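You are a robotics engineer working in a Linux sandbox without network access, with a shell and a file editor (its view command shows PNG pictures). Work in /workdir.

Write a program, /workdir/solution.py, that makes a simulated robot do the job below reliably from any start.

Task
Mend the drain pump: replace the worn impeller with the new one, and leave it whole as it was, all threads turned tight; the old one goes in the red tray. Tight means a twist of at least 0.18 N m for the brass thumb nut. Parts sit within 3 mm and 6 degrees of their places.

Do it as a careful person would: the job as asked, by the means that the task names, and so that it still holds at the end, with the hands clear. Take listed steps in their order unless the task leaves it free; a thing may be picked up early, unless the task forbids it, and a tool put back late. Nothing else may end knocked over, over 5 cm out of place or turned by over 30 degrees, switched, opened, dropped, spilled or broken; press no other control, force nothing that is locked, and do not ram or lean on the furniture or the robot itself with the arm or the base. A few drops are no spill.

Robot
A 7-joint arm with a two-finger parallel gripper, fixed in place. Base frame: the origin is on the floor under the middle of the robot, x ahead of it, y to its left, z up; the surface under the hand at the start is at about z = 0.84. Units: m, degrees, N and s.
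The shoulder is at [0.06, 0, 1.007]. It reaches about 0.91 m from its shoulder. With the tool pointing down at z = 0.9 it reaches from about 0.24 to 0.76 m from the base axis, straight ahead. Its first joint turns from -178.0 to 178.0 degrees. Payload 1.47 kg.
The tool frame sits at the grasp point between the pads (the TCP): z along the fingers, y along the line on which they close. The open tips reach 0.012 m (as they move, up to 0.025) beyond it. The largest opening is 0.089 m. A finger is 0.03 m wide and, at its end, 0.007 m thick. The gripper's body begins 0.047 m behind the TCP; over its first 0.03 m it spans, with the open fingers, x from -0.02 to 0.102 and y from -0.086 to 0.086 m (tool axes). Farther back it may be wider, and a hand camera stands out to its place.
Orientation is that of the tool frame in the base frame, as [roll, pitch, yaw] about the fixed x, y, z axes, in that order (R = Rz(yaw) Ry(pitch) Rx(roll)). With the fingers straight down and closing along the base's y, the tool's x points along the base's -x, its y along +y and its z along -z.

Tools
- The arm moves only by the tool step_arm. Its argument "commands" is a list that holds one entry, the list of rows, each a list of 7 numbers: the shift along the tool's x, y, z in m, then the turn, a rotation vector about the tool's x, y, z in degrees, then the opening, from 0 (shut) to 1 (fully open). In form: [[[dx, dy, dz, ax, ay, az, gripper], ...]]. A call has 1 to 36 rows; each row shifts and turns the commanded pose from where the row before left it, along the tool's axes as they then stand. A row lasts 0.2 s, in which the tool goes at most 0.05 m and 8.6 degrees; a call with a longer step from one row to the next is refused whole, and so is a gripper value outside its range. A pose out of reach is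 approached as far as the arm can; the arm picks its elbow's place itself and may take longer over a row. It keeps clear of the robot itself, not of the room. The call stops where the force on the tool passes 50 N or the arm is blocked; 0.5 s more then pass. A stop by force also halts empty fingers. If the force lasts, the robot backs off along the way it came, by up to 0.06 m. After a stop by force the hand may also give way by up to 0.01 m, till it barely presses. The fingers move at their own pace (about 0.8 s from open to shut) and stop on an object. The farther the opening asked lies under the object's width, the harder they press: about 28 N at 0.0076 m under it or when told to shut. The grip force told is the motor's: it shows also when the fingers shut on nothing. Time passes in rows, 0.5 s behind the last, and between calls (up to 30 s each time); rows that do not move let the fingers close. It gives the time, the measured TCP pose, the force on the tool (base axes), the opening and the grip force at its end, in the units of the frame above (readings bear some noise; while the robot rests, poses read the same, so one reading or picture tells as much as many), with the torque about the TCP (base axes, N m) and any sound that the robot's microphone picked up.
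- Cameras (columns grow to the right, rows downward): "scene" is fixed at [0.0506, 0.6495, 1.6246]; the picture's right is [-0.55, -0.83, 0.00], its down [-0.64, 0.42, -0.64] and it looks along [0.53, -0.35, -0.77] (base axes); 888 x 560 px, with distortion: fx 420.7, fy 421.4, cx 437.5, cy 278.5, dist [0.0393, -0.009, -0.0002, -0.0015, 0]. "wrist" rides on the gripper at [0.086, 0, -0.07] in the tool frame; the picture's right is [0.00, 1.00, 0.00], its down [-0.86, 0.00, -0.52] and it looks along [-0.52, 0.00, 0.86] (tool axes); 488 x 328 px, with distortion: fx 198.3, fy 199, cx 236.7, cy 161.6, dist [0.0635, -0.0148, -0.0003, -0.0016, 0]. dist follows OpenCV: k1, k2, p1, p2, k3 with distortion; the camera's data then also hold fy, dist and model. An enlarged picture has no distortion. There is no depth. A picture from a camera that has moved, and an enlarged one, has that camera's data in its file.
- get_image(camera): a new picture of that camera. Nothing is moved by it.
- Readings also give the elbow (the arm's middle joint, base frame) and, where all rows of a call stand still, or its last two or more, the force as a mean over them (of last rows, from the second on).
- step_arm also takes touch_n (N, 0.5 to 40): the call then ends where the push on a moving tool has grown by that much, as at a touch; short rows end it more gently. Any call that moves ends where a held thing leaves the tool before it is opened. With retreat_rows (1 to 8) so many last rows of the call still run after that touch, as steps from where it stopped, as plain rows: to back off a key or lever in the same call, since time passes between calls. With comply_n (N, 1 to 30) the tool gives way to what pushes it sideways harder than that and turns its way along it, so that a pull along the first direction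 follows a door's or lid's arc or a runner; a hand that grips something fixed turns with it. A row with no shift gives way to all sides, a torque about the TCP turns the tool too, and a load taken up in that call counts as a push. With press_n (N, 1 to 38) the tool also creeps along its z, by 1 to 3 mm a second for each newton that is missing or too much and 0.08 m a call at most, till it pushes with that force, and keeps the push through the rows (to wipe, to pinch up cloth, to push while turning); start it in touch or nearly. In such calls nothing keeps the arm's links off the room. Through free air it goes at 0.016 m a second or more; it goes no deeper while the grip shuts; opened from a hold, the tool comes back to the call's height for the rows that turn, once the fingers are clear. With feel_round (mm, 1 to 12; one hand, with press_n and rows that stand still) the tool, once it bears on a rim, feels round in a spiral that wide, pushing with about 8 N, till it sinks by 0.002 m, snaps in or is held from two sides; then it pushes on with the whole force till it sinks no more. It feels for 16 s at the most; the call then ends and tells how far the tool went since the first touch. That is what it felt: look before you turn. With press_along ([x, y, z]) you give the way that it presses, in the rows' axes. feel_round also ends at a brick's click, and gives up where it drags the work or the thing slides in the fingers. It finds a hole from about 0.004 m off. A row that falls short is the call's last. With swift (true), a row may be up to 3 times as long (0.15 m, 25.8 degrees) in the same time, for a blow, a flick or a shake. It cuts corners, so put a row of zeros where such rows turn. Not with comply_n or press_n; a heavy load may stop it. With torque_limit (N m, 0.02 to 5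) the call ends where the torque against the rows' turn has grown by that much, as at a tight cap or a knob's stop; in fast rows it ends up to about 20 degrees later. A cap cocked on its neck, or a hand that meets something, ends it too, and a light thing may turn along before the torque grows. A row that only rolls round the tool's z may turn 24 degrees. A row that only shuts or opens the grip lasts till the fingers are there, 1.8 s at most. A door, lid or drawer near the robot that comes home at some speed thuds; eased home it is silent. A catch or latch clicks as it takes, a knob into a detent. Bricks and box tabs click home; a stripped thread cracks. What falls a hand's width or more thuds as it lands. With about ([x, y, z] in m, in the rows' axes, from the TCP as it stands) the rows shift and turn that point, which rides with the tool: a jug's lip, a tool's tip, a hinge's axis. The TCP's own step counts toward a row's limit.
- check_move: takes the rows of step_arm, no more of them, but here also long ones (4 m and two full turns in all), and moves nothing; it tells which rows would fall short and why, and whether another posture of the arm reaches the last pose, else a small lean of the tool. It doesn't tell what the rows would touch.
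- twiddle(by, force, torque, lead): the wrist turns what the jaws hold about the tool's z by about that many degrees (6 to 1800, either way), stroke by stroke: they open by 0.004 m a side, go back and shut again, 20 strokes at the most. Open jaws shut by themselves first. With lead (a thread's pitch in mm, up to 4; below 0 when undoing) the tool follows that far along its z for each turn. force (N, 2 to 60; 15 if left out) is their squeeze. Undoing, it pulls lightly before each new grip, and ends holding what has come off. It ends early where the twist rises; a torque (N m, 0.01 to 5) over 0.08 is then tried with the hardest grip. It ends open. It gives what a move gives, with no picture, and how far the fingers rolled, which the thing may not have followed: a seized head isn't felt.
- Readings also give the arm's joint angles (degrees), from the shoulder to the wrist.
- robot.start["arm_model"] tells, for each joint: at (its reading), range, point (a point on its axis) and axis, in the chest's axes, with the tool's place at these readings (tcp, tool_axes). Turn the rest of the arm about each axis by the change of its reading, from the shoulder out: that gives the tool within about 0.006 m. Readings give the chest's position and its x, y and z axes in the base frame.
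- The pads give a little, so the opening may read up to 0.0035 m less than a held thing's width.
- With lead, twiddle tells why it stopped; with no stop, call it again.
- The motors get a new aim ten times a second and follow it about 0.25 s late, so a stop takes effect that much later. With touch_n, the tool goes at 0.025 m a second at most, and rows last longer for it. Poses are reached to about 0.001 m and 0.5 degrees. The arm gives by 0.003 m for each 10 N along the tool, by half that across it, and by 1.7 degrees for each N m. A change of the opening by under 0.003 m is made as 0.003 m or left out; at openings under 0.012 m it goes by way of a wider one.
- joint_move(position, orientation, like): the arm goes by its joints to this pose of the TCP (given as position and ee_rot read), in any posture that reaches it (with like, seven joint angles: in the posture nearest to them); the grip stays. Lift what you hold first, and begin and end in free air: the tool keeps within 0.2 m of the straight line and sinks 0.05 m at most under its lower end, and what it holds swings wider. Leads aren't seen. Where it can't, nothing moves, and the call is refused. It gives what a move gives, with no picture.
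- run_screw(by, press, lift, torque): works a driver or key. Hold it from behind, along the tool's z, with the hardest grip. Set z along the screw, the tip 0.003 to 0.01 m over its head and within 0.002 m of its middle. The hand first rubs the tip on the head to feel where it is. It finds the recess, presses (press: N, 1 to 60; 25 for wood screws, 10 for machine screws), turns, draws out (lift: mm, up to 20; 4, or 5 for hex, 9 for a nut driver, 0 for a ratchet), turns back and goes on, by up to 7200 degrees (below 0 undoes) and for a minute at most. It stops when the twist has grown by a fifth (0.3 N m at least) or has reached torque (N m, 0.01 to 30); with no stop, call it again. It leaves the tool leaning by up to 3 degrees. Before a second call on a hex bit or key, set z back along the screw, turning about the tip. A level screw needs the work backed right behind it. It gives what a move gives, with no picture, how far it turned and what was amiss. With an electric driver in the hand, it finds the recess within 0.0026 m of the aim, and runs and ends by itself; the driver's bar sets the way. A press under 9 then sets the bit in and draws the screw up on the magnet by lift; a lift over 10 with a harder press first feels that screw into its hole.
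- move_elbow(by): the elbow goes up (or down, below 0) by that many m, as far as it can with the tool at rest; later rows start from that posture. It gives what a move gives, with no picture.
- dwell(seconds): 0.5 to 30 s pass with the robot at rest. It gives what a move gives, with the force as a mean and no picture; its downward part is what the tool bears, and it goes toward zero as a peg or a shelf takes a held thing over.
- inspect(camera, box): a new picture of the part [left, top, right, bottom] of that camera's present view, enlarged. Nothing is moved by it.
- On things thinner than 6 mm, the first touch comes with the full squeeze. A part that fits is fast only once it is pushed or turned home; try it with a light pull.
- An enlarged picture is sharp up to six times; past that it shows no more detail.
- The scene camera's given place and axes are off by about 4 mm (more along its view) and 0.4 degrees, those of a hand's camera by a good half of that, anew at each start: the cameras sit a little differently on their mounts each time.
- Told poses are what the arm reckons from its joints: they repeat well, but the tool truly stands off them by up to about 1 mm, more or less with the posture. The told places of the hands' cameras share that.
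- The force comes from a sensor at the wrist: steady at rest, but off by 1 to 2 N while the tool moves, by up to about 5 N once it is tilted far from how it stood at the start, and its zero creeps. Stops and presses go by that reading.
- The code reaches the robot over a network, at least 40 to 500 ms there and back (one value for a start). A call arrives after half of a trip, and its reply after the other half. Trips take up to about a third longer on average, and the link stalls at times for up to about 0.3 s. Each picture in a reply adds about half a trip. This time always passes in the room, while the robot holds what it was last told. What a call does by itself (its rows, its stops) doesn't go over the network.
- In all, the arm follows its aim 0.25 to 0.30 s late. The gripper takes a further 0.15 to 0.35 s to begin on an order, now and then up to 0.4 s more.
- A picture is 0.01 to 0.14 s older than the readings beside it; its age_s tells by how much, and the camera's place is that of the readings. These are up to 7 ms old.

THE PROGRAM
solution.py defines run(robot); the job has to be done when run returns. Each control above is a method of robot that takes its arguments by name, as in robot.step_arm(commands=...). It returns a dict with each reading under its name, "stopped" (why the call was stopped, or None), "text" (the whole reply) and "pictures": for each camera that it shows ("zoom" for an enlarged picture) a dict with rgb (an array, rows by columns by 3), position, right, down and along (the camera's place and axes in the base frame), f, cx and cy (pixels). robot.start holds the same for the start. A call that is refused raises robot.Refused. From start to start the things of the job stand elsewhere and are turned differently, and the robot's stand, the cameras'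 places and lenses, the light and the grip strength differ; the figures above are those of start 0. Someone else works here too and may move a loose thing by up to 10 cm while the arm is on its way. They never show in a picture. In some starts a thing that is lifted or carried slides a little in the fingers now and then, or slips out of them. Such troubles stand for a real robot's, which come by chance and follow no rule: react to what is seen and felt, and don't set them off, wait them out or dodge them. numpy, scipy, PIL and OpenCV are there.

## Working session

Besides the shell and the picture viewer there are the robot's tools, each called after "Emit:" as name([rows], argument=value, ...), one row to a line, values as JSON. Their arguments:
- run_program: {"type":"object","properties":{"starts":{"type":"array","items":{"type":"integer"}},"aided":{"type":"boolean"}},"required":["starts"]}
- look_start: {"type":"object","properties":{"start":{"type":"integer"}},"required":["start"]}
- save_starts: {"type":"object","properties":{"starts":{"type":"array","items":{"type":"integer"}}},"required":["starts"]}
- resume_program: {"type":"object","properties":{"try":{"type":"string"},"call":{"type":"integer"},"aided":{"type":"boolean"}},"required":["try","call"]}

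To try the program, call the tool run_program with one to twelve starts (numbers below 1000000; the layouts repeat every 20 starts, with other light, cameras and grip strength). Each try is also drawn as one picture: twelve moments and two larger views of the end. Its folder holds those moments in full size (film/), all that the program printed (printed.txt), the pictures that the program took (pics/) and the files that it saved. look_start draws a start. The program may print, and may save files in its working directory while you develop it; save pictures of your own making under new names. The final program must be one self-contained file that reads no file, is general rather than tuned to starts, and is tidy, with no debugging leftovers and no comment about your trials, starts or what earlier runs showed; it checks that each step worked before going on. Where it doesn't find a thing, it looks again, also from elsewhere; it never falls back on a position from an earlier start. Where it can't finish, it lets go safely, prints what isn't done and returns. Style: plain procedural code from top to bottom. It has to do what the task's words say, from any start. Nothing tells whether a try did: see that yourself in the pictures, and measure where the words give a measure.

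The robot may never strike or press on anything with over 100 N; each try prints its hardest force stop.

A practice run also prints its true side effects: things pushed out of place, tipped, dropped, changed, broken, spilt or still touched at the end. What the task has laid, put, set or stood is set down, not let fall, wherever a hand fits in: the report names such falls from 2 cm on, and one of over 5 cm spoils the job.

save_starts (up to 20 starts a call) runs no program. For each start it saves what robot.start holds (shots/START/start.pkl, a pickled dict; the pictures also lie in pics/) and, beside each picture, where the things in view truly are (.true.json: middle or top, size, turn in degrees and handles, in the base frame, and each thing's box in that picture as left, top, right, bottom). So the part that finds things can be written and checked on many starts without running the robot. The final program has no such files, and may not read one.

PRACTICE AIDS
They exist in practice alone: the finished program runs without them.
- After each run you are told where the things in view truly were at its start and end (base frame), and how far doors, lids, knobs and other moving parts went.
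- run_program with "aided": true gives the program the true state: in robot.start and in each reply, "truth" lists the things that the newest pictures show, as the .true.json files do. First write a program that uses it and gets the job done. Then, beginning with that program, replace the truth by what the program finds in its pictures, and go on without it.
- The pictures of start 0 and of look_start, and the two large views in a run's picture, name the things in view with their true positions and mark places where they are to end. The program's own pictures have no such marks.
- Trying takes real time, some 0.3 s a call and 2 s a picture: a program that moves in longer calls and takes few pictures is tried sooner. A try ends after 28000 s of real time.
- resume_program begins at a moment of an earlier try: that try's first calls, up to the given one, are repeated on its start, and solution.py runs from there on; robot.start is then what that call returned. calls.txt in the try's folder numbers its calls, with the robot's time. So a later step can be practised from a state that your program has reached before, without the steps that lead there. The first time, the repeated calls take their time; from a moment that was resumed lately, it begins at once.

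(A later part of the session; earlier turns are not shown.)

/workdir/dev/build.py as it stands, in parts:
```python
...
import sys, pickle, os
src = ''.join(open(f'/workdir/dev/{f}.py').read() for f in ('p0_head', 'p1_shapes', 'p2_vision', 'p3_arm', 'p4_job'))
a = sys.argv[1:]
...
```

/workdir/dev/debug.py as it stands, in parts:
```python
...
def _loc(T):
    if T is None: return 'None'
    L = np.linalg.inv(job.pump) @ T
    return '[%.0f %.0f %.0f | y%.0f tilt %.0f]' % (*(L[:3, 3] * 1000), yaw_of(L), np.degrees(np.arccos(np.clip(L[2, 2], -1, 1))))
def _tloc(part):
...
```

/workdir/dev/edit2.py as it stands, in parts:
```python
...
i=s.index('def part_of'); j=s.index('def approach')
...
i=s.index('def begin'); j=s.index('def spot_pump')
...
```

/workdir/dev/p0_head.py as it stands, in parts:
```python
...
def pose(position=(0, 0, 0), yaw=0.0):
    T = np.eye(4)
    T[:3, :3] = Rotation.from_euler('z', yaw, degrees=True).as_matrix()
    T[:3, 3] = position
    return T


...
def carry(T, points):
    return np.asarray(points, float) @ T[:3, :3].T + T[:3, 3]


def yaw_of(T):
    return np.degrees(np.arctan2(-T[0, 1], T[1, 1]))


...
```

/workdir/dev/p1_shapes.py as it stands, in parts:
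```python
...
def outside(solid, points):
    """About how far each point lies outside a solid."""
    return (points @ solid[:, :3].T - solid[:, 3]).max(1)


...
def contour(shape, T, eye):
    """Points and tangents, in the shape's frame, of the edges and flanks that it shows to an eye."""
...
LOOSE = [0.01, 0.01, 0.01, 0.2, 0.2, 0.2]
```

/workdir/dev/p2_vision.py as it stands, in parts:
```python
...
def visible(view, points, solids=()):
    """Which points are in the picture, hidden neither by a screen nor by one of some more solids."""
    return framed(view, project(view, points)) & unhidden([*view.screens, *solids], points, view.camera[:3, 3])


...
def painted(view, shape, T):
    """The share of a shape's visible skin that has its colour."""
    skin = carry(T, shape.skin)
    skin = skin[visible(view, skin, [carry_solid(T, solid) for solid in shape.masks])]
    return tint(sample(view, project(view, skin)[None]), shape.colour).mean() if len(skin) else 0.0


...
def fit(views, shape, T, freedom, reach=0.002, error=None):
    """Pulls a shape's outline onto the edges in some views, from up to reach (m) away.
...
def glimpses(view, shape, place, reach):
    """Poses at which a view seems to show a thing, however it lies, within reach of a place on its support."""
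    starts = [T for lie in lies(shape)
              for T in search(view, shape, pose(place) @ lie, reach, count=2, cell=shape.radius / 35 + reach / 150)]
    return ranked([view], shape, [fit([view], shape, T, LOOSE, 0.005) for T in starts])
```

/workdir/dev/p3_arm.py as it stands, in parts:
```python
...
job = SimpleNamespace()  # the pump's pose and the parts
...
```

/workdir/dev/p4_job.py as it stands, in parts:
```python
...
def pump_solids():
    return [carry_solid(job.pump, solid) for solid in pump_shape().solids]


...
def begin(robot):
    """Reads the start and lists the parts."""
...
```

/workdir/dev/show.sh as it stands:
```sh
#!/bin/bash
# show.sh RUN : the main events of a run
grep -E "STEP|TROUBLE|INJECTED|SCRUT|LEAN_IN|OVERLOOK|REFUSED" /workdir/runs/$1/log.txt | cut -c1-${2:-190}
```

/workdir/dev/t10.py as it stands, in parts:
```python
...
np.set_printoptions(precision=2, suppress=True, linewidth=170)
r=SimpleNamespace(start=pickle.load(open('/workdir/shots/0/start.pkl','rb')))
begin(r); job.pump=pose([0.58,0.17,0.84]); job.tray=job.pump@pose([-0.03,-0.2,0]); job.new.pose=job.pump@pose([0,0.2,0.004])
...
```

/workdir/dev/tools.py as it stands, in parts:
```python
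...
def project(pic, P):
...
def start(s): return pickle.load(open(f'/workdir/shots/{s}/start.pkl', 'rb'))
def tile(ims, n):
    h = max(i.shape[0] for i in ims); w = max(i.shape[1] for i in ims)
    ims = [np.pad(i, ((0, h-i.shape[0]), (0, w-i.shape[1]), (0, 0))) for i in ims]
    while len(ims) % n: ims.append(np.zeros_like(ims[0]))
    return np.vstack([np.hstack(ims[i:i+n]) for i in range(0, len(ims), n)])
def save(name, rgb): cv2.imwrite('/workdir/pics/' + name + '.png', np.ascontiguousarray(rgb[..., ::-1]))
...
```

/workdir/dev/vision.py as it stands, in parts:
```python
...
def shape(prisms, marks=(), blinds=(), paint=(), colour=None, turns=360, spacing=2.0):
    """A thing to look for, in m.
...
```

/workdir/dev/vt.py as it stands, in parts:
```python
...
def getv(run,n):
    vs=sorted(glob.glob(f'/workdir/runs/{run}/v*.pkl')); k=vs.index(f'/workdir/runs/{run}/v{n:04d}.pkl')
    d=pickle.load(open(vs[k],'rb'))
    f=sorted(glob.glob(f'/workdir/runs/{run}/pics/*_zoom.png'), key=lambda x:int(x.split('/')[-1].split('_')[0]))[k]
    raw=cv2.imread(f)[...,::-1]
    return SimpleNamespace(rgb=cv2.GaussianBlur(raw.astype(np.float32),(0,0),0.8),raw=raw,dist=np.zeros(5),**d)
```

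```bash
cd /workdir/dev; ./show.sh 020_start0 170 | head -90
```

```text
   0    0.0 STEP 0 survey [] cpu 0
  18   34.0 STEP 1 park ['left nut'] cpu 3
  84  140.8 INJECTED left nut (-96.8 64.0 180.9 | 0.2 l0.0)
  84  147.7 TROUBLE the left nut slipped out of the fingers
  88  152.2 OVERLOOK [-97 64 5 | y0 tilt 0] 88
  94  168.7 SCRUT left nut guess [-97 61 31 | y1 tilt 170] got [-97 62 0 | y134 tilt 2] mid [-96 63 10 | y134 tilt 2] TRUE ['[-96.  63.  10.] t0', '[  0. -48. 133.] t0'] 
  94  168.7 STEP 2 park ['right nut'] cpu 31
 154  293.3 INJECTED right nut (-112.9 -84.4 182.0 | 0.1 l0.0)
 154  301.8 TROUBLE the right nut slipped out of the fingers
 158  306.7 OVERLOOK [-113 -84 5 | y0 tilt 0] 158
 164  325.7 SCRUT right nut guess [-88 -125 24 | y120 tilt 178] got [-89 -126 21 | y0 tilt 179] mid [-89 -126 11 | y0 tilt 179] TRUE [] from 158 cpu 21
 170  364.2 TROUBLE the hand met something on its way
 173  370.0 OVERLOOK [-89 -126 5 | y0 tilt 0] 173
 179  389.0 SCRUT right nut guess [-89 -126 19 | y120 tilt 177] got [-89 -126 22 | y0 tilt 179] mid [-88 -126 12 | y0 tilt 179] TRUE [] from 173 cpu 22
 185  428.9 TROUBLE the hand met something on its way
 188  434.7 OVERLOOK [-89 -126 5 | y0 tilt 0] 188
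 194  453.5 SCRUT right nut guess [-90 -126 17 | y0 tilt 177] got [-89 -126 21 | y-122 tilt 178] mid [-88 -126 11 | y-122 tilt 178] TRUE [] from 188 cpu 21
 200  488.7 LEAN_IN right nut [-83 -142 33 | y111 tilt 140] open 0.028 part at [-89 -126 21 | y-122 tilt 178]
 203  494.5 TROUBLE the fingers do not get round the right nut
 207  502.3 OVERLOOK [-89 -126 5 | y0 tilt 0] 207
 213  521.0 SCRUT right nut guess [-83 -126 -5 | y159 tilt 20] got [-89 -126 21 | y-126 tilt 179] mid [-88 -126 11 | y-126 tilt 179] TRUE [] from 207 cpu 21
 219  560.4 TROUBLE the hand met something on its way
 222  566.3 OVERLOOK [-89 -126 5 | y0 tilt 0] 222
 228  585.2 SCRUT right nut guess [-89 -126 19 | y0 tilt 178] got [-89 -126 21 | y0 tilt 178] mid [-89 -126 11 | y0 tilt 178] TRUE [] from 222 cpu 20
 234  623.5 LEAN_IN right nut [-97 -112 33 | y-63 tilt 140] open 0.028 part at [-89 -126 21 | y0 tilt 178]
 245  654.6 LEAN_IN right nut [-159 -66 25 | y90 tilt 120] open 0.028 part at [-160 -82 11 | y71 tilt 80]
 253  672.1 OVERLOOK [-159 -82 5 | y0 tilt 0] 253
 259  690.3 SCRUT right nut guess [-149 -95 22 | y173 tilt 80] got [-164 -86 15 | y-91 tilt 90] mid [-164 -96 15 | y-91 tilt 90] TRUE ['[-96.  63.  10.] t0', '[-165.  -96
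 265  721.7 LEAN_IN right nut [-165 -113 31 | y89 tilt 150] open 0.0383 part at [-164 -86 15 | y-91 tilt 90]
 276  753.4 LEAN_IN right nut [-147 -4 27 | y-45 tilt 120] open 0.0383 part at [-160 8 0 | y142 tilt 0]
 284  770.6 OVERLOOK [-160 8 5 | y0 tilt 0] 284
 290  787.7 SCRUT right nut guess [-162 8 29 | y0 tilt 172] got [-161 8 0 | y-0 tilt 2] mid [-161 9 10 | y-0 tilt 2] TRUE ['[-96.  63.  10.] t0', '[-160.   10.   10.] t0'
 290  787.7 STEP 3 park ['cover'] cpu 211
 313  830.6 INJECTED cover (-64.0 -39.7 180.4 | 0.1 l0.0)
 313  834.1 TROUBLE the cover slipped out of the fingers
 317  840.5 OVERLOOK [-64 -40 5 | y0 tilt 0] 317
 323  862.0 SCRUT cover guess [-84 -24 20 | y-167 tilt 125] got [-82 -25 26 | y-167 tilt 125] mid [-93 -26 18 | y-167 tilt 125] TRUE ['[-92. -25.  17.] t126'] from 317 cp
 329  902.8 LEAN_IN cover [-108 -34 57 | y-85 tilt 144] open 0.018000000000000002 part at [-82 -25 26 | y-167 tilt 125]
 340  927.6 LEAN_IN cover [-190 -144 55 | y-90 tilt 140] open 0.018000000000000002 part at [-215 -140 21 | y174 tilt 50]
 348  943.6 OVERLOOK [-213 -139 5 | y0 tilt 0] 348
 354  966.0 SCRUT cover guess [-216 -138 -3 | y172 tilt 2] got [-215 -138 0 | y172 tilt 1] mid [-215 -138 13 | y172 tilt 1] TRUE ['[-215. -138.   13.] t0'] from 348 cpu 3
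 354  966.0 STEP 4 park ['wear plate'] cpu 283
 372 1014.4 INJECTED wear plate (-245.3 58.5 180.4 | 0.1 l0.0)
 372 1020.0 TROUBLE the wear plate slipped out of the fingers
 376 1027.1 OVERLOOK [-245 59 5 | y0 tilt 0] 376
 382 1047.1 SCRUT wear plate guess [-263 62 -1 | y-168 tilt 5] got [-262 62 1 | y12 tilt 0] mid [-262 62 4 | y12 tilt 0] TRUE ['[-261.   63.    3.] t0'] from 376 cpu 29
 382 1047.1 STEP 5 park ['chamber'] cpu 320
 405 1101.3 INJECTED chamber (-99.5 88.7 180.4 | 0.2 l0.0)
 405 1105.3 TROUBLE the chamber slipped out of the fingers
 409 1112.2 OVERLOOK [-99 88 5 | y0 tilt 0] 409
 415 1140.3 SCRUT chamber guess [-74 70 43 | y6 tilt 92] got None mid  TRUE ['[-59.  65.  41.] t90'] from 409 cpu 50
 421 1187.8 SCRUT chamber guess [-35 -24 29 | y-174 tilt 79] got None mid  TRUE ['[-59.  65.  41.] t90'] from 415 cpu 41
 423 1220.7 OVERLOOK [0 0 84 | y-0 tilt 0] 423
 429 1246.3 SCRUT chamber guess [40 8 124 | y-0 tilt 93] got None mid  TRUE ['[-59.  65.  41.] t90'] from 423 cpu 33
 435 1286.8 SCRUT chamber guess [10 67 113 | y-89 tilt 101] got None mid  TRUE ['[-59.  65.  41.] t90'] from 429 cpu 37
 437 1321.7 OVERLOOK [0 0 129 | y-0 tilt 0] 437
 443 1347.3 SCRUT chamber guess [42 9 159 | y-2 tilt 93] got None mid  TRUE ['[-59.  65.  41.] t90'] from 437 cpu 33
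 449 1389.2 SCRUT chamber guess [69 31 165 | y1 tilt 87] got None mid  TRUE ['[-59.  65.  41.] t90'] from 443 cpu 34
 451 1422.7 OVERLOOK [-200 0 5 | y-0 tilt 0] 451
 457 1452.5 SCRUT chamber guess [-65 -29 30 | y5 tilt 81] got None mid  TRUE ['[-59.  65.  41.] t90'] from 451 cpu 40
 459 1485.4 OVERLOOK [20 0 5 | y-0 tilt 0] 459
 465 1514.6 SCRUT chamber guess [-47 70 41 | y-173 tilt 90] got None mid  TRUE ['[-59.  65.  41.] t90'] from 459 cpu 48
 471 1553.2 SCRUT chamber guess [35 -16 41 | y2 tilt 97] got None mid  TRUE ['[-59.  65.  41.] t90'] from 465 cpu 45
 473 1585.9 OVERLOOK [-200 220 5 | y-0 tilt 0] 473
 479 1615.8 SCRUT chamber guess [-78 86 31 | y-168 tilt 84] got None mid  TRUE ['[-59.  65.  41.] t90'] from 473 cpu 45
 481 1650.7 OVERLOOK [20 220 5 | y-0 tilt 0] 481
 487 1674.5 SCRUT chamber guess [-4 99 34 | y98 tilt 67] got None mid  TRUE ['[-59.  65.  41.] t90'] from 481 cpu 35
 493 1717.8 SCRUT chamber guess [36 72 36 | y-60 tilt 113] got None mid  TRUE ['[-59.  65.  41.] t90'] from 487 cpu 37
 495 1752.5 OVERLOOK [200 0 5 | y-0 tilt 0] 495
 497 1771.0 OVERLOOK [-200 -220 5 | y-0 tilt 0] 497
 499 1789.3 OVERLOOK [200 220 5 | y-0 tilt 0] 499
 501 1806.8 OVERLOOK [20 -220 5 | y-0 tilt 0] 501
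 507 1834.1 SCRUT chamber guess [80 -356 25 | y-90 tilt 68] got None mid  TRUE ['[-59.  65.  41.] t90'] from 501 cpu 49
 513 1879.8 SCRUT chamber guess [-18 -85 33 | y173 tilt 64] got None mid  TRUE ['[-59.  65.  41.] t90'] from 507 cpu 38
 515 1912.3 OVERLOOK [200 -220 5 | y-0 tilt 0] 515
 521 1940.7 SCRUT chamber guess [106 -351 33 | y-83 tilt 66] got None mid  TRUE ['[-59.  65.  41.] t90'] from 515 cpu 48
 527 1983.4 SCRUT chamber guess [67 -356 27 | y99 tilt 69] got None mid  TRUE ['[-59.  65.  41.] t90'] from 521 cpu 50
 527 1983.4 TROUBLE the chamber is nowhere to be seen
 529 2016.7 OVERLOOK [-99 88 5 | y0 tilt 0] 529
 535 2044.9 SCRUT chamber guess [-74 70 43 | y6 tilt 92] got None mid  TRUE ['[-59.  65.  41.] t90'] from 529 cpu 51
 541 2092.7 SCRUT chamber guess [-35 -24 29 | y-174 tilt 79] got None mid  TRUE ['[-59.  65.  41.] t90'] from 535 cpu 46
 543 2125.6 OVERLOOK [0 0 84 | y-0 tilt 0] 543
 549 2151.5 SCRUT chamber guess [39 8 124 | y-0 tilt 93] got None mid  TRUE ['[-59.  65.  41.] t90'] from 543 cpu 36
 555 2192.5 SCRUT chamber guess [10 66 121 | y-92 tilt 101] got None mid  TRUE ['[-59.  65.  41.] t90'] from 549 cpu 37
 557 2227.4 OVERLOOK [0 0 129 | y-0 tilt 0] 557
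 563 2251.7 SCRUT chamber guess [41 9 145 | y-1 tilt 94] got None mid  TRUE ['[-59.  65.  41.] t90'] from 557 cpu 33
 569 2293.7 SCRUT chamber guess [69 30 164 | y-2 tilt 86] got None mid  TRUE ['[-59.  65.  41.] t90'] from 563 cpu 34
 571 2327.1 OVERLOOK [-200 0 5 | y-0 tilt 0] 571
 577 2355.4 SCRUT chamber guess [-66 -19 29 | y1 tilt 81] got None mid  TRUE ['[-59.  65.  41.] t90'] from 571 cpu 41
 579 2388.5 OVERLOOK [20 0 5 | y-0 tilt 0] 579
```

```bash
cd /workdir/runs && ls -ld --time-style=full-iso 019_* 020_*; ls -l --time-style=full-iso 020_start0/log.txt 020_start0/state00.pkl 020_start8/log.txt; cd ../dev; ./show.sh 020_start7 175 | grep -v OVERLOOK | head -60
```

```text
drwxr-xr-x 4 agent agent  4096 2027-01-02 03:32:05.095286901 +0000 019_start0
drwxr-xr-x 4 agent agent  4096 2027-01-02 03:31:59.275286656 +0000 019_start7
drwxr-xr-x 4 agent agent  4096 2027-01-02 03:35:50.067296390 +0000 019_start8
drwxr-xr-x 4 agent agent  4096 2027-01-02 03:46:23.103323090 +0000 019_start9
drwxr-xr-x 4 agent agent 20480 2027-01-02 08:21:32.484019429 +0000 020_start0
drwxr-xr-x 4 agent agent  4096 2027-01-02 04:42:17.695464582 +0000 020_start10
drwxr-xr-x 4 agent agent 20480 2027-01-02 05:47:51.023630483 +0000 020_start7
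drwxr-xr-x 4 agent agent  4096 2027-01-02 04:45:35.211472912 +0000 020_start8
-rw-r--r-- 1 agent agent  125081 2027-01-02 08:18:06.360010735 +0000 020_start0/log.txt
-rw-r--r-- 1 agent agent 1923963 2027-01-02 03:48:15.197200188 +0000 020_start0/state00.pkl
-rw-r--r-- 1 agent agent   68626 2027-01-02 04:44:43.275470722 +0000 020_start8/log.txt
   0    0.0 STEP 0 survey [] cpu 0
  18   34.6 STEP 1 park ['left nut'] cpu 3
  85  141.4 INJECTED left nut (-23.3 52.3 184.6 | 0.2 l0.0)
  85  145.2 TROUBLE the left nut slipped out of the fingers
  95  168.5 SCRUT left nut guess [-166 93 21 | y-166 tilt 96] got [-190 90 21 | y0 tilt 178] mid [-190 89 11 | y0 tilt 178] TRUE [] from 89 cpu 23
 103  208.7 LEAN_IN left nut [-174 94 32 | y-167 tilt 139] open 0.028 part at [-190 90 21 | y0 tilt 178]
 108  218.9 TROUBLE the fingers did not close on the left nut
 118  241.3 SCRUT left nut guess [-194 90 27 | y0 tilt 177] got [-195 89 21 | y0 tilt 176] mid [-195 88 11 | y0 tilt 176] TRUE ['[-195.   88.   10.] t180', '[  0. -48. 133.] t
 124  280.1 LEAN_IN left nut [-197 105 32 | y-79 tilt 138] open 0.028 part at [-195 89 21 | y0 tilt 176]
 129  290.1 TROUBLE the fingers did not close on the left nut
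 139  313.8 SCRUT left nut guess [-193 84 26 | y0 tilt 177] got [-194 83 21 | y149 tilt 178] mid [-194 83 11 | y149 tilt 178] TRUE ['[-194.   82.   10.] t180', '[  0. -48. 133
 145  350.8 LEAN_IN left nut [-181 74 33 | y144 tilt 141] open 0.028 part at [-194 83 21 | y149 tilt 178]
 150  360.3 TROUBLE the fingers did not close on the left nut
 160  386.2 SCRUT left nut guess [-196 87 26 | y0 tilt 177] got [-198 86 21 | y149 tilt 177] mid [-198 86 11 | y149 tilt 177] TRUE ['[-197.   85.   10.] t180', '[  0. -48. 133
 166  420.1 LEAN_IN left nut [-195 71 34 | y101 tilt 143] open 0.028 part at [-198 86 21 | y149 tilt 177]
 171  430.3 TROUBLE the fingers did not close on the left nut
 181  456.6 SCRUT left nut guess [-194 93 27 | y0 tilt 177] got [-196 92 21 | y162 tilt 178] mid [-195 92 11 | y162 tilt 178] TRUE [] from 175 cpu 22
 187  495.2 LEAN_IN left nut [-187 106 33 | y-121 tilt 140] open 0.028 part at [-196 92 21 | y162 tilt 178]
 192  505.0 TROUBLE the fingers did not close on the left nut
 202  527.6 SCRUT left nut guess [-198 89 27 | y0 tilt 177] got [-199 88 21 | y72 tilt 177] mid [-199 87 11 | y72 tilt 177] TRUE ['[-199.   87.   10.] t180', '[  0. -48. 133.]
 208  569.5 LEAN_IN left nut [-209 101 32 | y-50 tilt 138] open 0.028 part at [-199 88 21 | y72 tilt 177]
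 219  596.2 LEAN_IN left nut [-139 25 26 | y-90 tilt 120] open 0.028 part at [-140 42 11 | y105 tilt 80]
 233  628.2 SCRUT left nut guess [-149 45 10 | y93 tilt 91] got [-161 58 4 | y-4 tilt 50] mid [-153 59 10 | y-4 tilt 50] TRUE ['[-149.   55.   14.] t90', '[  0. -48. 133.] t0'
 239  655.7 LEAN_IN left nut [-145 59 30 | y-178 tilt 170] open 0.0383 part at [-161 58 4 | y-4 tilt 50]
 244  665.0 TROUBLE the fingers did not close on the left nut
 254  687.1 SCRUT left nut guess [-160 63 21 | y-5 tilt 101] got [-148 49 13 | y92 tilt 91] mid [-148 59 13 | y92 tilt 91] TRUE ['[-148.   58.   13.] t90', '[  0. -48. 133.] t
 260  719.1 LEAN_IN left nut [-149 78 31 | y-88 tilt 149] open 0.0383 part at [-148 49 13 | y92 tilt 91]
 271  745.1 LEAN_IN left nut [-135 94 29 | y-75 tilt 120] open 0.0383 part at [-140 112 0 | y108 tilt 0]
 285  778.9 SCRUT left nut guess [-140 114 4 | y0 tilt 3] got [-141 112 -0 | y0 tilt 1] mid [-141 112 10 | y0 tilt 1] TRUE ['[-140.  112.   10.] t0', '[  0. -48. 133.] t0'] fr
 285  778.9 STEP 2 park ['right nut'] cpu 226
 349  904.9 INJECTED right nut (-26.3 -55.7 185.3 | 0.0 l0.0)
 349  908.2 TROUBLE the right nut slipped out of the fingers
 359  933.4 SCRUT right nut guess [-96 -94 6 | y41 tilt 58] got [-95 -94 5 | y49 tilt 51] mid [-90 -89 11 | y49 tilt 51] TRUE ['[-140.  112.   10.] t0', '[-89. -89.  11.] t52'
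 365  964.6 LEAN_IN right nut [-89 -88 30 | y-135 tilt 161] open 0.0383 part at [-95 -94 5 | y49 tilt 51]
 376  991.1 LEAN_IN right nut [-160 -104 25 | y-90 tilt 120] open 0.0383 part at [-160 -94 1 | y97 tilt 10]
 390 1025.3 SCRUT right nut guess [-162 -93 11 | y-43 tilt 15] got [-161 -95 -0 | y-156 tilt 2] mid [-160 -95 10 | y-156 tilt 2] TRUE ['[-140.  112.   10.] t0', '[-160.  -95. 
 390 1025.3 STEP 3 park ['cover'] cpu 270
 413 1064.6 INJECTED cover (-64.5 -39.8 179.7 | 0.2 l0.0)
 413 1068.3 TROUBLE the cover slipped out of the fingers
 423 1097.1 SCRUT cover guess [-98 -94 -2 | y42 tilt 1] got [-98 -93 0 | y42 tilt 0] mid [-98 -93 13 | y42 tilt 0] TRUE ['[-98. -94.  13.] t0'] from 417 cpu 30
 423 1097.1 STEP 4 park ['wear plate'] cpu 308
 446 1148.7 INJECTED wear plate (-206.6 55.3 180.4 | 0.1 l0.0)
 446 1153.3 TROUBLE the wear plate slipped out of the fingers
 456 1180.3 SCRUT wear plate guess [-194 50 -1 | y179 tilt 2] got [-194 50 0 | y179 tilt 0] mid [-194 50 3 | y179 tilt 0] TRUE ['[-194.   51.    3.] t0'] from 450 cpu 31
 456 1180.3 STEP 5 park ['chamber'] cpu 347
 473 1231.6 INJECTED chamber (-183.5 166.4 179.7 | 0.1 l0.0)
 473 1237.3 TROUBLE the chamber slipped out of the fingers
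 483 1268.2 SCRUT chamber guess [-234 275 27 | y65 tilt 89] got [-238 277 28 | y63 tilt 89] mid [-245 265 28 | y63 tilt 89] TRUE ['[-241.  264.   27.] t90'] from 477 cpu 37
 490 1321.6 LEAN_IN chamber [-293 282 57 | y-96 tilt 121] open 0.028 part at [-238 277 28 | y63 tilt 89]
 503 1348.5 LEAN_IN chamber [-251 203 32 | y-90 tilt 144] open 0.028 part at [-245 146 6 | y9 tilt 6]
 518 1391.3 SCRUT chamber guess [-246 143 -2 | y12 tilt 1] got [-245 143 0 | y12 tilt 0] mid [-245 143 14 | y12 tilt 0] TRUE ['[-244.  140.   13.] t0'] from 512 cpu 41
 518 1391.3 STEP 6 park ['cap'] cpu 457
 542 1445.8 INJECTED cap (-79.4 0.4 179.5 | 0.1 l0.0)
 542 1448.7 TROUBLE the cap slipped out of the fingers
 552 1470.9 SCRUT cap guess [-143 100 14 | y70 tilt 89] got None mid  TRUE [] from 546 cpu 10
 558 1498.5 SCRUT cap guess [-152 -89 12 | y-109 tilt 40] got None mid  TRUE [] from 552 cpu 10
 566 1527.8 SCRUT cap guess [-93 -68 102 | y129 tilt 84] got None mid  TRUE [] from 560 cpu 10
 572 1551.5 SCRUT cap guess [-80 94 111 | y169 tilt 143] got None mid  TRUE [] from 566 cpu 10
 580 1582.2 SCRUT cap guess [-88 -65 109 | y129 tilt 86] got None mid  TRUE [] from 574 cpu 11
 586 1606.5 SCRUT cap guess [-77 91 116 | y163 tilt 146] got None mid  TRUE [] from 580 cpu 9
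```

```bash
cd /workdir/dev && for s in 8 10; do ./show.sh 020_start$s 250 | grep -v -E "OVERLOOK|STEP" | sed -E "s/guess \[[^]]*\] //; s/got \[[^]]*\] //; s/from [0-9]+ cpu//; s/open [0-9.]+//" | cut -c1-150; echo; done
```

```text
  96  174.4 INJECTED left nut (-30.6 53.6 184.0 | -0.1 l0.0)
  96  179.1 TROUBLE the left nut slipped out of the fingers
 106  200.9 SCRUT left nut mid [-104 158 11 | y49 tilt 51] TRUE ['[-104.  158.   11.] t52', '[ -0. -48. 133.] t0']  20
 115  245.4 LEAN_IN left nut [-100 162 35 | y-135 tilt 179]  part at [-110 152 5 | y49 tilt 51]
 126  273.3 LEAN_IN left nut [-136 57 30 | y-75 tilt 130]  part at [-140 72 0 | y111 tilt 0]
 140  309.7 SCRUT left nut mid [-140 72 10 | y-130 tilt 2] TRUE ['[-140.   72.   10.] t0', '[ -0. -48. 133.] t0']  22
 203  448.0 INJECTED right nut (-90.7 -76.0 181.5 | -0.1 l0.0)
 203  455.6 TROUBLE the right nut slipped out of the fingers
 213  479.3 SCRUT right nut mid [-95 -0 12 | y3 tilt 51] TRUE ['[-140.   72.   10.] t0', '[-95.  -1.  11.] t52']  21
 219  512.5 LEAN_IN right nut [-95 -4 36 | y103 tilt 179]  part at [-97 7 6 | y3 tilt 51]
 221  516.0 TROUBLE the hand met something on its way
 231  542.2 SCRUT right nut mid [-96 -1 12 | y-82 tilt 50] TRUE ['[-140.   72.   10.] t0', '[-95.  -1.  11.] t52']  21
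 237  577.4 LEAN_IN right nut [-100 -13 37 | y125 tilt 157]  part at [-97 7 5 | y-82 tilt 50]
 248  609.1 LEAN_IN right nut [-125 -97 34 | y-15 tilt 140]  part at [-140 -92 0 | y124 tilt 0]
 262  647.0 SCRUT right nut mid [-140 -93 10 | y-135 tilt 1] TRUE ['[-140.   72.   10.] t0', '[-139.  -94.   10.] t0']  21
 280  688.6 INJECTED cover (-128.9 -79.0 178.1 | -0.2 l0.0)
 280  692.7 TROUBLE the cover slipped out of the fingers
 290  722.9 SCRUT cover mid [-109 -63 17 | y-112 tilt 126] TRUE ['[-109.  -63.   17.] t126']  27
 296  764.6 LEAN_IN cover [-117 -77 56 | y167 tilt 144]  part at [-107 -52 25 | y-112 tilt 126]
 307  793.0 LEAN_IN cover [-191 -141 54 | y75 tilt 140]  part at [-215 -143 21 | y178 tilt 50]
 321  834.8 SCRUT cover mid [-212 -142 13 | y-178 tilt 0] TRUE ['[-212. -142.   13.] t0']  30
 341  890.4 INJECTED wear plate (-37.6 10.0 179.8 | -0.2 l0.0)
 341  894.0 TROUBLE the wear plate slipped out of the fingers
 351  923.5 SCRUT wear plate mid [-142 3 3 | y162 tilt 1] TRUE ['[-143.    2.    3.] t0']  29
 371  978.1 INJECTED chamber (-48.2 31.2 180.4 | -0.1 l0.0)
 371  981.5 TROUBLE the chamber slipped out of the fingers
 381 1015.5 SCRUT chamber got None mid  TRUE ['[-257.   32.   13.] t180']  41
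 387 1059.1 SCRUT chamber got None mid  TRUE ['[-257.   32.   13.] t180']  34
 395 1120.2 SCRUT chamber got None mid  TRUE ['[-257.   32.   13.] t180']  38
 401 1164.5 SCRUT chamber got None mid  TRUE ['[-257.   32.   13.] t180']  35
 409 1223.8 SCRUT chamber got None mid  TRUE ['[-257.   32.   13.] t180']  33
 417 1284.0 SCRUT chamber got None mid  TRUE ['[-257.   32.   13.] t180']  46
 423 1328.2 SCRUT chamber got None mid  TRUE ['[-257.   32.   13.] t180']  39
 431 1390.6 SCRUT chamber mid [-257 35 14 | y6 tilt 180] TRUE ['[-257.   32.   13.] t180']  39
 437 1436.4 LEAN_IN chamber [-258 45 27 | y96 tilt 120]  part at [-257 35 27 | y6 tilt 180]
 450 1474.0 LEAN_IN chamber [-221 170 65 | y105 tilt 135]  part at [-222 172 54 | y-164 tilt 75]
 464 1519.5 SCRUT chamber mid [-174 174 13 | y-115 tilt 0] TRUE ['[-177.  175.   13.] t0']  43
 489 1586.6 INJECTED cap (-86.3 87.8 179.9 | -0.1 l0.0)
 489 1590.3 TROUBLE the cap slipped out of the fingers
 499 1611.7 SCRUT cap mid [31 48 19 | y0 tilt 1] TRUE ['[31. 48. 19.] t0']  16
 505 1648.0 LEAN_IN cap [40 53 41 | y-155 tilt 179]  part at [31 48 13 | y0 tilt 1]
 508 1654.9 TROUBLE the fingers do not get round the cap
 518 1674.1 SCRUT cap mid [31 48 19 | y61 tilt 2] TRUE ['[31. 48. 19.] t0']  15
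 524 1711.2 LEAN_IN cap [39 59 44 | y-125 tilt 178]  part at [31 48 13 | y61 tilt 2]
 535 1740.2 LEAN_IN cap [-111 98 31 | y15 tilt 180]  part at [-100 100 -0 | y-160 tilt 0]
 549 1776.5 SCRUT cap mid [-99 101 5 | y0 tilt 1] TRUE ['[-99. 100.   6.] t0']  16

  83  151.8 INJECTED left nut (-95.5 64.6 181.0 | -0.1 l0.0)
  83  159.5 TROUBLE the left nut slipped out of the fingers
  93  183.4 SCRUT left nut mid [-94 63 11 | y135 tilt 2] TRUE ['[-94.  63.  10.] t0', '[ -0. -49. 133.] t0']  22
 159  320.9 INJECTED right nut (-59.3 -67.0 184.2 | -0.1 l0.0)
 159  326.3 TROUBLE the right nut slipped out of the fingers
 169  350.6 SCRUT right nut mid [-114 -67 12 | y-1 tilt 177] TRUE ['[-94.  63.  10.] t0', '[-114.  -68.   10.] t180']  20
 175  388.9 LEAN_IN right nut [-120 -52 34 | y-63 tilt 141]  part at [-114 -67 21 | y-1 tilt 177]
 180  399.7 TROUBLE the fingers did not close on the right nut
 190  427.3 SCRUT right nut mid [-110 -72 11 | y-140 tilt 177] TRUE ['[-94.  63.  10.] t0', '[-110.  -73.   10.] t180']  19
 196  461.3 LEAN_IN right nut [-98 -84 32 | y132 tilt 138]  part at [-109 -72 21 | y-140 tilt 177]
 201  472.0 TROUBLE the fingers did not close on the right nut
 211  498.1 SCRUT right nut mid [-115 -66 12 | y-0 tilt 178] TRUE ['[-94.  63.  10.] t0', '[-115.  -67.   10.] t180']  20
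 217  537.6 LEAN_IN right nut [-127 -57 34 | y-38 tilt 142]  part at [-114 -66 22 | y-0 tilt 178]
 222  548.0 TROUBLE the fingers did not close on the right nut
 232  576.6 SCRUT right nut mid [-108 -68 11 | y-0 tilt 178] TRUE []  20
 238  611.0 LEAN_IN right nut [-113 -84 33 | y71 tilt 139]  part at [-108 -68 21 | y-0 tilt 178]
 243  621.1 TROUBLE the fingers did not close on the right nut
 253  649.4 SCRUT right nut mid [-102 -58 12 | y-118 tilt 177] TRUE ['[-94.  63.  10.] t0', '[-102.  -60.   10.] t180']  21
 259  688.8 LEAN_IN right nut [-107 -44 34 | y-67 tilt 142]  part at [-101 -58 22 | y-118 tilt 177]
 270  721.1 LEAN_IN right nut [-161 -65 26 | y90 tilt 120]  part at [-160 -82 11 | y102 tilt 80]
 284  757.5 SCRUT right nut mid [-164 -94 15 | y-95 tilt 89] TRUE ['[-94.  63.  10.] t0', '[-165.  -95.   14.] t90']  15
 290  785.4 LEAN_IN right nut [-165 -110 32 | y85 tilt 151]  part at [-163 -84 15 | y-95 tilt 89]
 301  817.5 LEAN_IN right nut [-129 -164 27 | y-45 tilt 120]  part at [-140 -152 0 | y132 tilt 0]
 315  856.2 SCRUT right nut mid [-140 -154 11 | y-0 tilt 4] TRUE ['[-94.  63.  10.] t0', '[-141. -154.   10.] t0']  21
 334  899.3 INJECTED cover (-64.0 -39.4 180.0 | -0.1 l0.0)
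 334  902.7 TROUBLE the cover slipped out of the fingers
 344  931.7 SCRUT cover mid [-160 -43 14 | y19 tilt 0] TRUE ['[-161.  -44.   13.] t0']  30
 367  986.7 INJECTED wear plate (-56.9 18.8 179.4 | -0.2 l0.0)
 367  990.2 TROUBLE the wear plate slipped out of the fingers
 377 1018.4 SCRUT wear plate mid [-79 -19 12 | y-163 tilt 16] TRUE ['[-80. -20.  11.] t164']  28
 383 1058.4 LEAN_IN wear plate [-70 -69 36 | y108 tilt 164]  part at [-78 -19 9 | y-163 tilt 16]
 394 1084.7 LEAN_IN wear plate [-245 27 25 | y90 tilt 180]  part at [-245 80 0 | y180 tilt 0]
 408 1122.5 SCRUT wear plate mid [-245 81 5 | y-178 tilt 1] TRUE []  28
 431 1178.0 INJECTED chamber (-127.3 142.6 179.4 | -0.2 l0.0)
 431 1182.5 TROUBLE the chamber slipped out of the fingers
 441 1221.3 SCRUT chamber mid [-140 131 29 | y18 tilt 90] TRUE []  37
 447 1266.9 LEAN_IN chamber [-163 178 57 | y-143 tilt 120]  part at [-128 136 29 | y18 tilt 90]
 458 1297.2 LEAN_IN chamber [-254 169 32 | y75 tilt 144]  part at [-246 224 5 | y174 tilt 6]
 472 1344.3 SCRUT chamber mid [-245 223 14 | y176 tilt 0] TRUE []  40
 496 1405.3 INJECTED cap (-160.0 60.7 87.3 | -0.2 l0.0)
 496 1411.4 TROUBLE the cap slipped out of the fingers
 506 1435.9 SCRUT cap mid [-220 19 9 | y128 tilt 84] TRUE []  16
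 512 1467.8 LEAN_IN cap [-230 32 30 | y129 tilt 126]  part at [-217 15 8 | y128 tilt 84]
 523 1495.7 LEAN_IN cap [-160 25 29 | y90 tilt 160]  part at [-160 39 1 | y86 tilt 10]
 537 1529.8 SCRUT cap mid [-159 39 6 | y-5 tilt 3] TRUE []  15
 558 1571.4 INJECTED worn impeller (-0.9 -0.5 179.3 | -0.2 l0.0)
 558 1574.5 TROUBLE the worn impeller slipped out of the fingers
 568 1605.0 SCRUT worn impeller mid [1 0 99 | y179 tilt 10] TRUE []  44
 574 1652.6 LEAN_IN worn impeller [3 3 117 | y-92 tilt 170]  part at [0 -1 92 | y179 tilt 10]
 585 1682.6 LEAN_IN worn impeller [-140 -221 26 | y30 tilt 180]  part at [-140 -220 0 | y-60 tilt 0]
 599 1729.5 SCRUT worn impeller mid [-139 -221 10 | y-60 tilt 1] TRUE []  45
```

```bash
cd /workdir/dev && awk '$1>=166 && $1<=170 || $1>=198 && $1<=203' ../runs/020_start0/log.txt | cut -c1-330; echo; awk '$1>=103 && $1<=108 || $1>=127 && $1<=129 || $1>=148 && $1<=150 || $1>=210 && $1<=213' ../runs/020_start7/log.txt | cut -c1-220
```

```text
 167  355.6    . step 23  p [488.8, 76.0, 1059.1] q7 -95.1 F [-0.4, 0.2, 0.7] Tz 0.0 w 0.0887  
 168  355.6    check every row is in reach
 169  357.4    . step 5  p [488.7, 76.2, 1058.1] q7 -76.8 F [-2.1, 0.1, 0.1] Tz 0.21 w 0.0887  
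 170  364.2    . step 4 {'touch_n': 6} p [489.0, 76.3, 916.2] q7 -69.9 F [-2.2, 0.2, 0.4] Tz 0.19 w 0.0887 STOP ["stopped in row 4: the force on the tool changed by as much as was asked; the commanded pose now lies on the row's line, as far along as the tool got"]
 170  364.2 TROUBLE the hand met something on its way
 198  480.1    check every row is in reach
 199  482.1    . step 6  p [500.8, 13.1, 1059.0] q7 28.0 F [-1.0, 0.0, 0.5] Tz -0.06 w 0.0887  
 200  488.7    . step 4 {'touch_n': 6} p [500.8, 13.4, 911.5] q7 16.7 F [-0.9, -0.1, 0.8] Tz -0.06 w 0.0887  
 200  488.7 LEAN_IN right nut [-83 -142 33 | y111 tilt 140] open 0.028 part at [-89 -126 21 | y-122 tilt 178]
 201  490.6    . step 1  p [500.8, 13.4, 911.6] q7 16.7 F [-1.1, -0.1, 0.8] Tz -0.07 w 0.0275  ['mean force: [-0.95, -0.2, 0.76]']
 202  492.1    . step 1 {'touch_n': 4} p [500.9, 13.1, 891.9] q7 15.5 F [-1.0, 0.0, 1.4] Tz -0.07 w 0.0275  
 203  494.5    . step 13 {'touch_n': 3} p [498.7, 21.0, 881.5] q7 15.4 F [-1.0, -0.2, 0.7] Tz -0.07 w 0.0275 STOP ["stopped in row 9: the force on the tool changed by as much as was asked; the commanded pose now lies on the row's line, as far along as the tool got"]
 203  494.5 TROUBLE the fingers do not get round the right nut

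 103  208.7    . step 4 {'touch_n': 6} p [422.1, 318.4, 910.9] q7 45.0 F [-1.2, -0.2, 0.7] Tz 0.07 w 0.0887  
 103  208.7 LEAN_IN left nut [-174 94 32 | y-167 tilt 139] open 0.028 part at [-190 90 21 | y0 tilt 178]
 104  210.6    . step 1  p [422.5, 318.4, 911.4] q7 45.0 F [-1.3, -0.1, 0.6] Tz 0.08 w 0.0279  ['mean force: [-1.14, -0.07, 0.64]']
 105  212.1    . step 1 {'touch_n': 4} p [422.3, 318.8, 890.8] q7 44.5 F [-1.0, 0.1, 0.6] Tz 0.08 w 0.0279  
 106  215.3    . step 13 {'touch_n': 3} p [406.8, 314.2, 872.5] q7 44.8 F [-1.1, 0.2, 0.6] Tz 0.1 w 0.0279  
 107  217.0    . step 1  p [409.0, 315.1, 876.1] q7 44.7 F [1.3, -0.5, 7.4] Tz 0.08 w 0.0  ['mean force: [0.56, -0.19, 5.13]']
 108  218.9    . step 1  p [409.1, 315.4, 876.2] q7 44.7 F [-1.1, -0.1, 0.4] Tz 0.07 w 0.0279  ['mean force: [-1.05, -0.06, 0.63]']
 108  218.9 TROUBLE the fingers did not close on the left nut
 127  286.5    . step 13 {'touch_n': 3} p [382.1, 326.4, 873.9] q7 -46.0 F [0.0, -0.9, -0.7] Tz 0.05 w 0.0285  
 128  288.2    . step 1  p [381.9, 327.9, 876.1] q7 -46.1 F [-1.3, 1.2, 5.0] Tz 0.02 w 0.0  ['mean force: [-0.53, 0.17, 2.54]']
 129  290.1    . step 1  p [381.7, 327.8, 876.2] q7 -46.2 F [0.1, -1.0, -0.7] Tz 0.03 w 0.0279  ['mean force: [0.11, -0.99, -0.53]']
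 129  290.1 TROUBLE the fingers did not close on the left nut
 148  357.2    . step 13 {'touch_n': 3} p [399.3, 294.5, 873.6] q7 37.4 F [-1.1, 0.5, 0.7] Tz 0.0 w 0.0279  
 149  358.9    . step 1  p [402.5, 293.5, 877.5] q7 37.4 F [-1.1, 0.3, 1.5] Tz -0.02 w 0.0 STOP ['mean force: [-0.09, -0.54, 4.43]', 'stopped in row 1: the held thing left the tool; the commanded pose is now the measured
 150  360.3    . step 1  p [402.5, 293.5, 877.5] q7 37.4 F [-1.2, 0.5, 0.7] Tz -0.01 w 0.0279  ['mean force: [-1.11, 0.47, 0.86]']
 150  360.3 TROUBLE the fingers did not close on the left nut
 210  572.7    . step 1 {'touch_n': 4} p [361.2, 335.1, 891.8] q7 -53.2 F [0.3, -0.9, -1.5] Tz 0.04 w 0.0276  
 211  576.0    . step 13 {'touch_n': 3} p [371.2, 321.9, 873.2] q7 -53.0 F [0.3, -0.4, -1.6] Tz 0.0 w 0.0276  
 212  577.2    . step 1  p [371.3, 323.7, 875.6] q7 -53.4 F [-0.7, 0.6, 2.4] Tz 0.05 w 0.0124  ['mean force: [-0.46, -0.05, 1.31]']
 213  578.8    . step 1 {'touch_n': 12} p [360.9, 333.4, 889.3] q7 -53.6 F [0.6, -0.9, -2.2] Tz 0.02 w 0.0124  
```

```bash
cd /workdir/dev && ./show.sh 020_start8 150 | awk '$1>=371 && $1<=431'; cat > rp.py <<'E'
"""replay harness: solution sources + recorded views"""
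import pickle, glob, time, sys
from tools import tile, save
for f in ('p0_head','p1_shapes','p2_vision','p3_arm','p4_job'): exec(open(f'/workdir/dev/{f}.py').read())
np.set_printoptions(precision=2, suppress=True, linewidth=170)
def getv(run,n):
    vs=sorted(glob.glob(f'/workdir/runs/{run}/v*.pkl')); k=vs.index(f'/workdir/runs/{run}/v{n:04d}.pkl')
    d=pickle.load(open(vs[k],'rb'))
    f=sorted(glob.glob(f'/workdir/runs/{run}/pics/*_zoom.png'), key=lambda x:int(x.split('/')[-1].split('_')[0]))[k]
    raw=cv2.imread(f)[...,::-1]
    return SimpleNamespace(rgb=cv2.GaussianBlur(raw.astype(np.float32),(0,0),0.8),raw=raw,dist=np.zeros(5),**d)
def load(run, step):
    st=pickle.load(open('/workdir/start0/start.pkl','rb')) if False else pickle.load(open('/workdir/shots/0/start.pkl','rb'))
    begin(SimpleNamespace(start=st))
    s=pickle.load(open(f'/workdir/runs/{run}/state{step:02d}.pkl','rb'))
    vars(arm).update(s['arm']); vars(job).update(s['job'])
    for p,d in zip(job.parts,s['parts']): vars(p).update(d)
def loc(T):
    if T is None: return 'None'
    L=np.linalg.inv(job.pump)@T
    return '[%.0f %.0f %.0f | y%.0f tilt %.0f]' % (*(L[:3,3]*1000), yaw_of(L), np.degrees(np.arccos(np.clip(L[2,2],-1,1))))
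def draw(v, shape, T, k=1.0, im=None):
    if im is None: im = cv2.resize(v.raw, None, fx=k, fy=k, interpolation=cv2.INTER_CUBIC).copy()
    if T is None: return im
    P = carry(T, contour(shape, T, v.camera[:3, 3])[0])
    for p in project(v, P[visible(v, P)]): cv2.circle(im, tuple(int(round(x*16)) for x in (p+0.5)*k-0.5), 14, (255,0,255), -1, cv2.LINE_AA, 4)
    return im
E
cat > t11.py <<'E'
exec(open('rp.py').read())
ims=[getv('020_start0',n).raw for n in (409,411,413,415)]+[getv('020_start8',n).raw for n in (375,377,379,381)]
print([i.shape for i in ims])
save('a',tile([cv2.resize(i,None,fx=440/max(i.shape),fy=440/max(i.shape),interpolation=cv2.INTER_AREA) for i in ims],4))
E
python t11.py
```

```text
 371  978.1 INJECTED chamber (-48.2 31.2 180.4 | -0.1 l0.0)
 371  981.5 TROUBLE the chamber slipped out of the fingers
 375  988.9 OVERLOOK [-48 31 5 | y-0 tilt 0] 375
 381 1015.5 SCRUT chamber guess [58 25 35 | y2 tilt 84] got None mid  TRUE ['[-257.   32.   13.] t180'] from 375 cpu 41
 387 1059.1 SCRUT chamber guess [-53 -26 36 | y176 tilt 103] got None mid  TRUE ['[-257.   32.   13.] t180'] from 381 cpu 34
 389 1092.7 OVERLOOK [0 0 84 | y0 tilt 0] 389
 395 1120.2 SCRUT chamber guess [92 20 118 | y1 tilt 88] got None mid  TRUE ['[-257.   32.   13.] t180'] from 389 cpu 38
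 401 1164.5 SCRUT chamber guess [65 2 119 | y-1 tilt 92] got None mid  TRUE ['[-257.   32.   13.] t180'] from 395 cpu 35
 403 1197.6 OVERLOOK [0 0 129 | y0 tilt 0] 403
 409 1223.8 SCRUT chamber guess [67 15 162 | y-1 tilt 92] got None mid  TRUE ['[-257.   32.   13.] t180'] from 403 cpu 33
 411 1257.0 OVERLOOK [20 0 5 | y0 tilt 0] 411
 417 1284.0 SCRUT chamber guess [63 -13 37 | y2 tilt 96] got None mid  TRUE ['[-257.   32.   13.] t180'] from 411 cpu 46
 423 1328.2 SCRUT chamber guess [90 -43 33 | y2 tilt 84] got None mid  TRUE ['[-257.   32.   13.] t180'] from 417 cpu 39
 425 1361.2 OVERLOOK [-200 0 5 | y0 tilt 0] 425
 431 1390.6 SCRUT chamber guess [-257 35 25 | y6 tilt 179] got [-257 35 27 | y6 tilt 180] mid [-257 35 14 | y6 tilt 180] TRUE ['[-257.   32.   13.] t1
[(327, 488, 3), (327, 488, 3), (327, 488, 3), (327, 488, 3), (327, 488, 3), (327, 488, 3), (327, 488, 3), (327, 488, 3)]
```

View /workdir/pics/a.png

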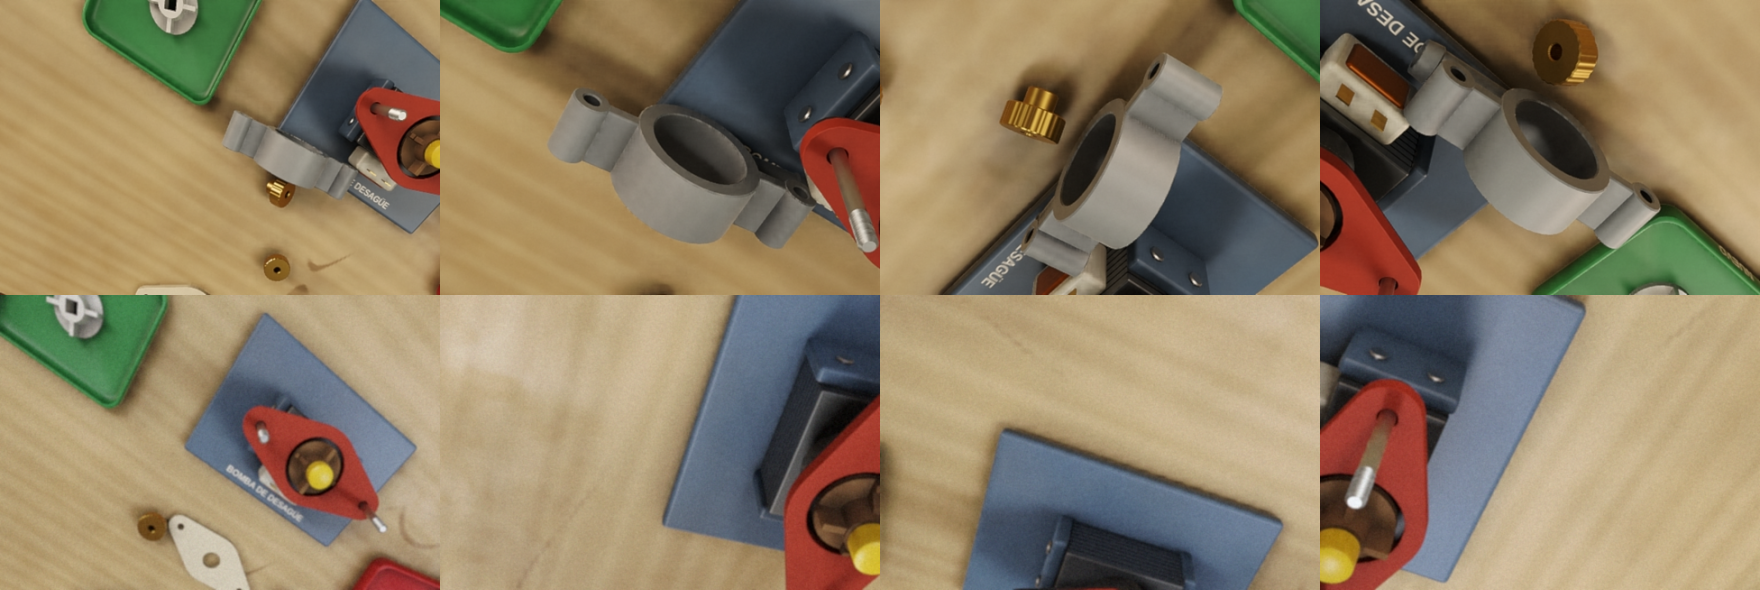

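```bash
cd /workdir/dev && cat > t11.py <<'E'
exec(open('rp.py').read())
load('020_start0',5); part=job.chamber; part.mounted=False; shape=part.shape
solids=pump_solids()
views=[getv('020_start0',n) for n in (411,413,415)]
for v in views: v.screens+=solids
middle=job.pump@pose([-0.06,0.068,0.04]); level=job.pump[2,3]+0.005
fits=[]
t=time.time()
for view in views:
    gl=glimpses(view, shape, [*middle[:2,3], level], 0.02)[:12]
    print('view', [loc(T) for T in gl[:4]], len(gl))
    for T in gl:
        ray = T[:3, 3] - view.camera[:3, 3]
        for depth in (-0.05, 0, 0.05):
            rough = fit(views, shape, pose(depth * ray) @ T, LOOSE, 0.006)[0]
            fits.append(fit(views, shape, rough, LOOSE))
print(time.time()-t)
fits.sort(key=lambda f:-f[1])
for T,share,_ in fits[:10]:
    points = carry(T, shape.points)
    print(loc(T), 'share %.2f'%share, 'paint', np.array([painted(v,shape,T) for v in views]), 'sunk', 1000*np.array([job.pump[2, 3] - points[:, 2].min(), *[-outside(solid, points).min() for solid in solids]]).round(4)[:7])
save('a',tile([draw(v,shape,fits[0][0]) for v in views],3))
E
python t11.py
```

```text
view ['[-74 66 41 | y8 tilt 91]', '[-74 66 41 | y8 tilt 90]', '[-74 66 41 | y8 tilt 90]', '[-74 66 41 | y8 tilt 91]'] 12
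view ['[-73 65 41 | y-172 tilt 90]', '[-73 66 42 | y-172 tilt 90]', '[-73 65 41 | y8 tilt 90]', '[-66 71 34 | y22 tilt 76]'] 6
view ['[-45 71 40 | y9 tilt 91]', '[-72 67 40 | y8 tilt 89]', '[-72 67 40 | y8 tilt 89]', '[-72 67 40 | y8 tilt 89]'] 7
49.58432579040527
[-73 66 42 | y-172 tilt 89] share 0.75 paint [0.84 0.96 0.62] sunk [-14.   -4.3 -26.5 -10.7   6.3 -17.2 -70.1]
[-73 66 42 | y-172 tilt 89] share 0.74 paint [0.85 0.96 0.62] sunk [-14.   -4.3 -26.5 -10.7   6.3 -17.2 -70.1]
[-73 66 42 | y-172 tilt 89] share 0.74 paint [0.84 0.96 0.62] sunk [-14.   -4.3 -26.5 -10.7   6.3 -17.2 -70.1]
[-73 66 42 | y-172 tilt 89] share 0.74 paint [0.84 0.96 0.62] sunk [-14.   -4.3 -26.5 -10.7   6.3 -17.2 -70.1]
[-73 66 42 | y-172 tilt 89] share 0.74 paint [0.84 0.95 0.62] sunk [-14.   -4.3 -26.5 -10.7   6.3 -17.2 -70.1]
[-73 66 42 | y-172 tilt 89] share 0.74 paint [0.85 0.96 0.62] sunk [-14.   -4.3 -26.5 -10.7   6.3 -17.2 -70.1]
[-73 66 42 | y-172 tilt 89] share 0.74 paint [0.84 0.96 0.62] sunk [-14.   -4.3 -26.5 -10.7   6.3 -17.2 -70.1]
[-73 66 42 | y-172 tilt 89] share 0.74 paint [0.84 0.95 0.62] sunk [-14.   -4.3 -26.5 -10.7   6.3 -17.2 -70.1]
[-73 66 42 | y-172 tilt 89] share 0.74 paint [0.84 0.96 0.62] sunk [-14.   -4.3 -26.5 -10.7   6.3 -17.2 -70.1]
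[-73 66 42 | y-172 tilt 89] share 0.74 paint [0.84 0.96 0.62] sunk [-14.   -4.3 -26.5 -10.7   6.3 -17.2 -70.1]
```

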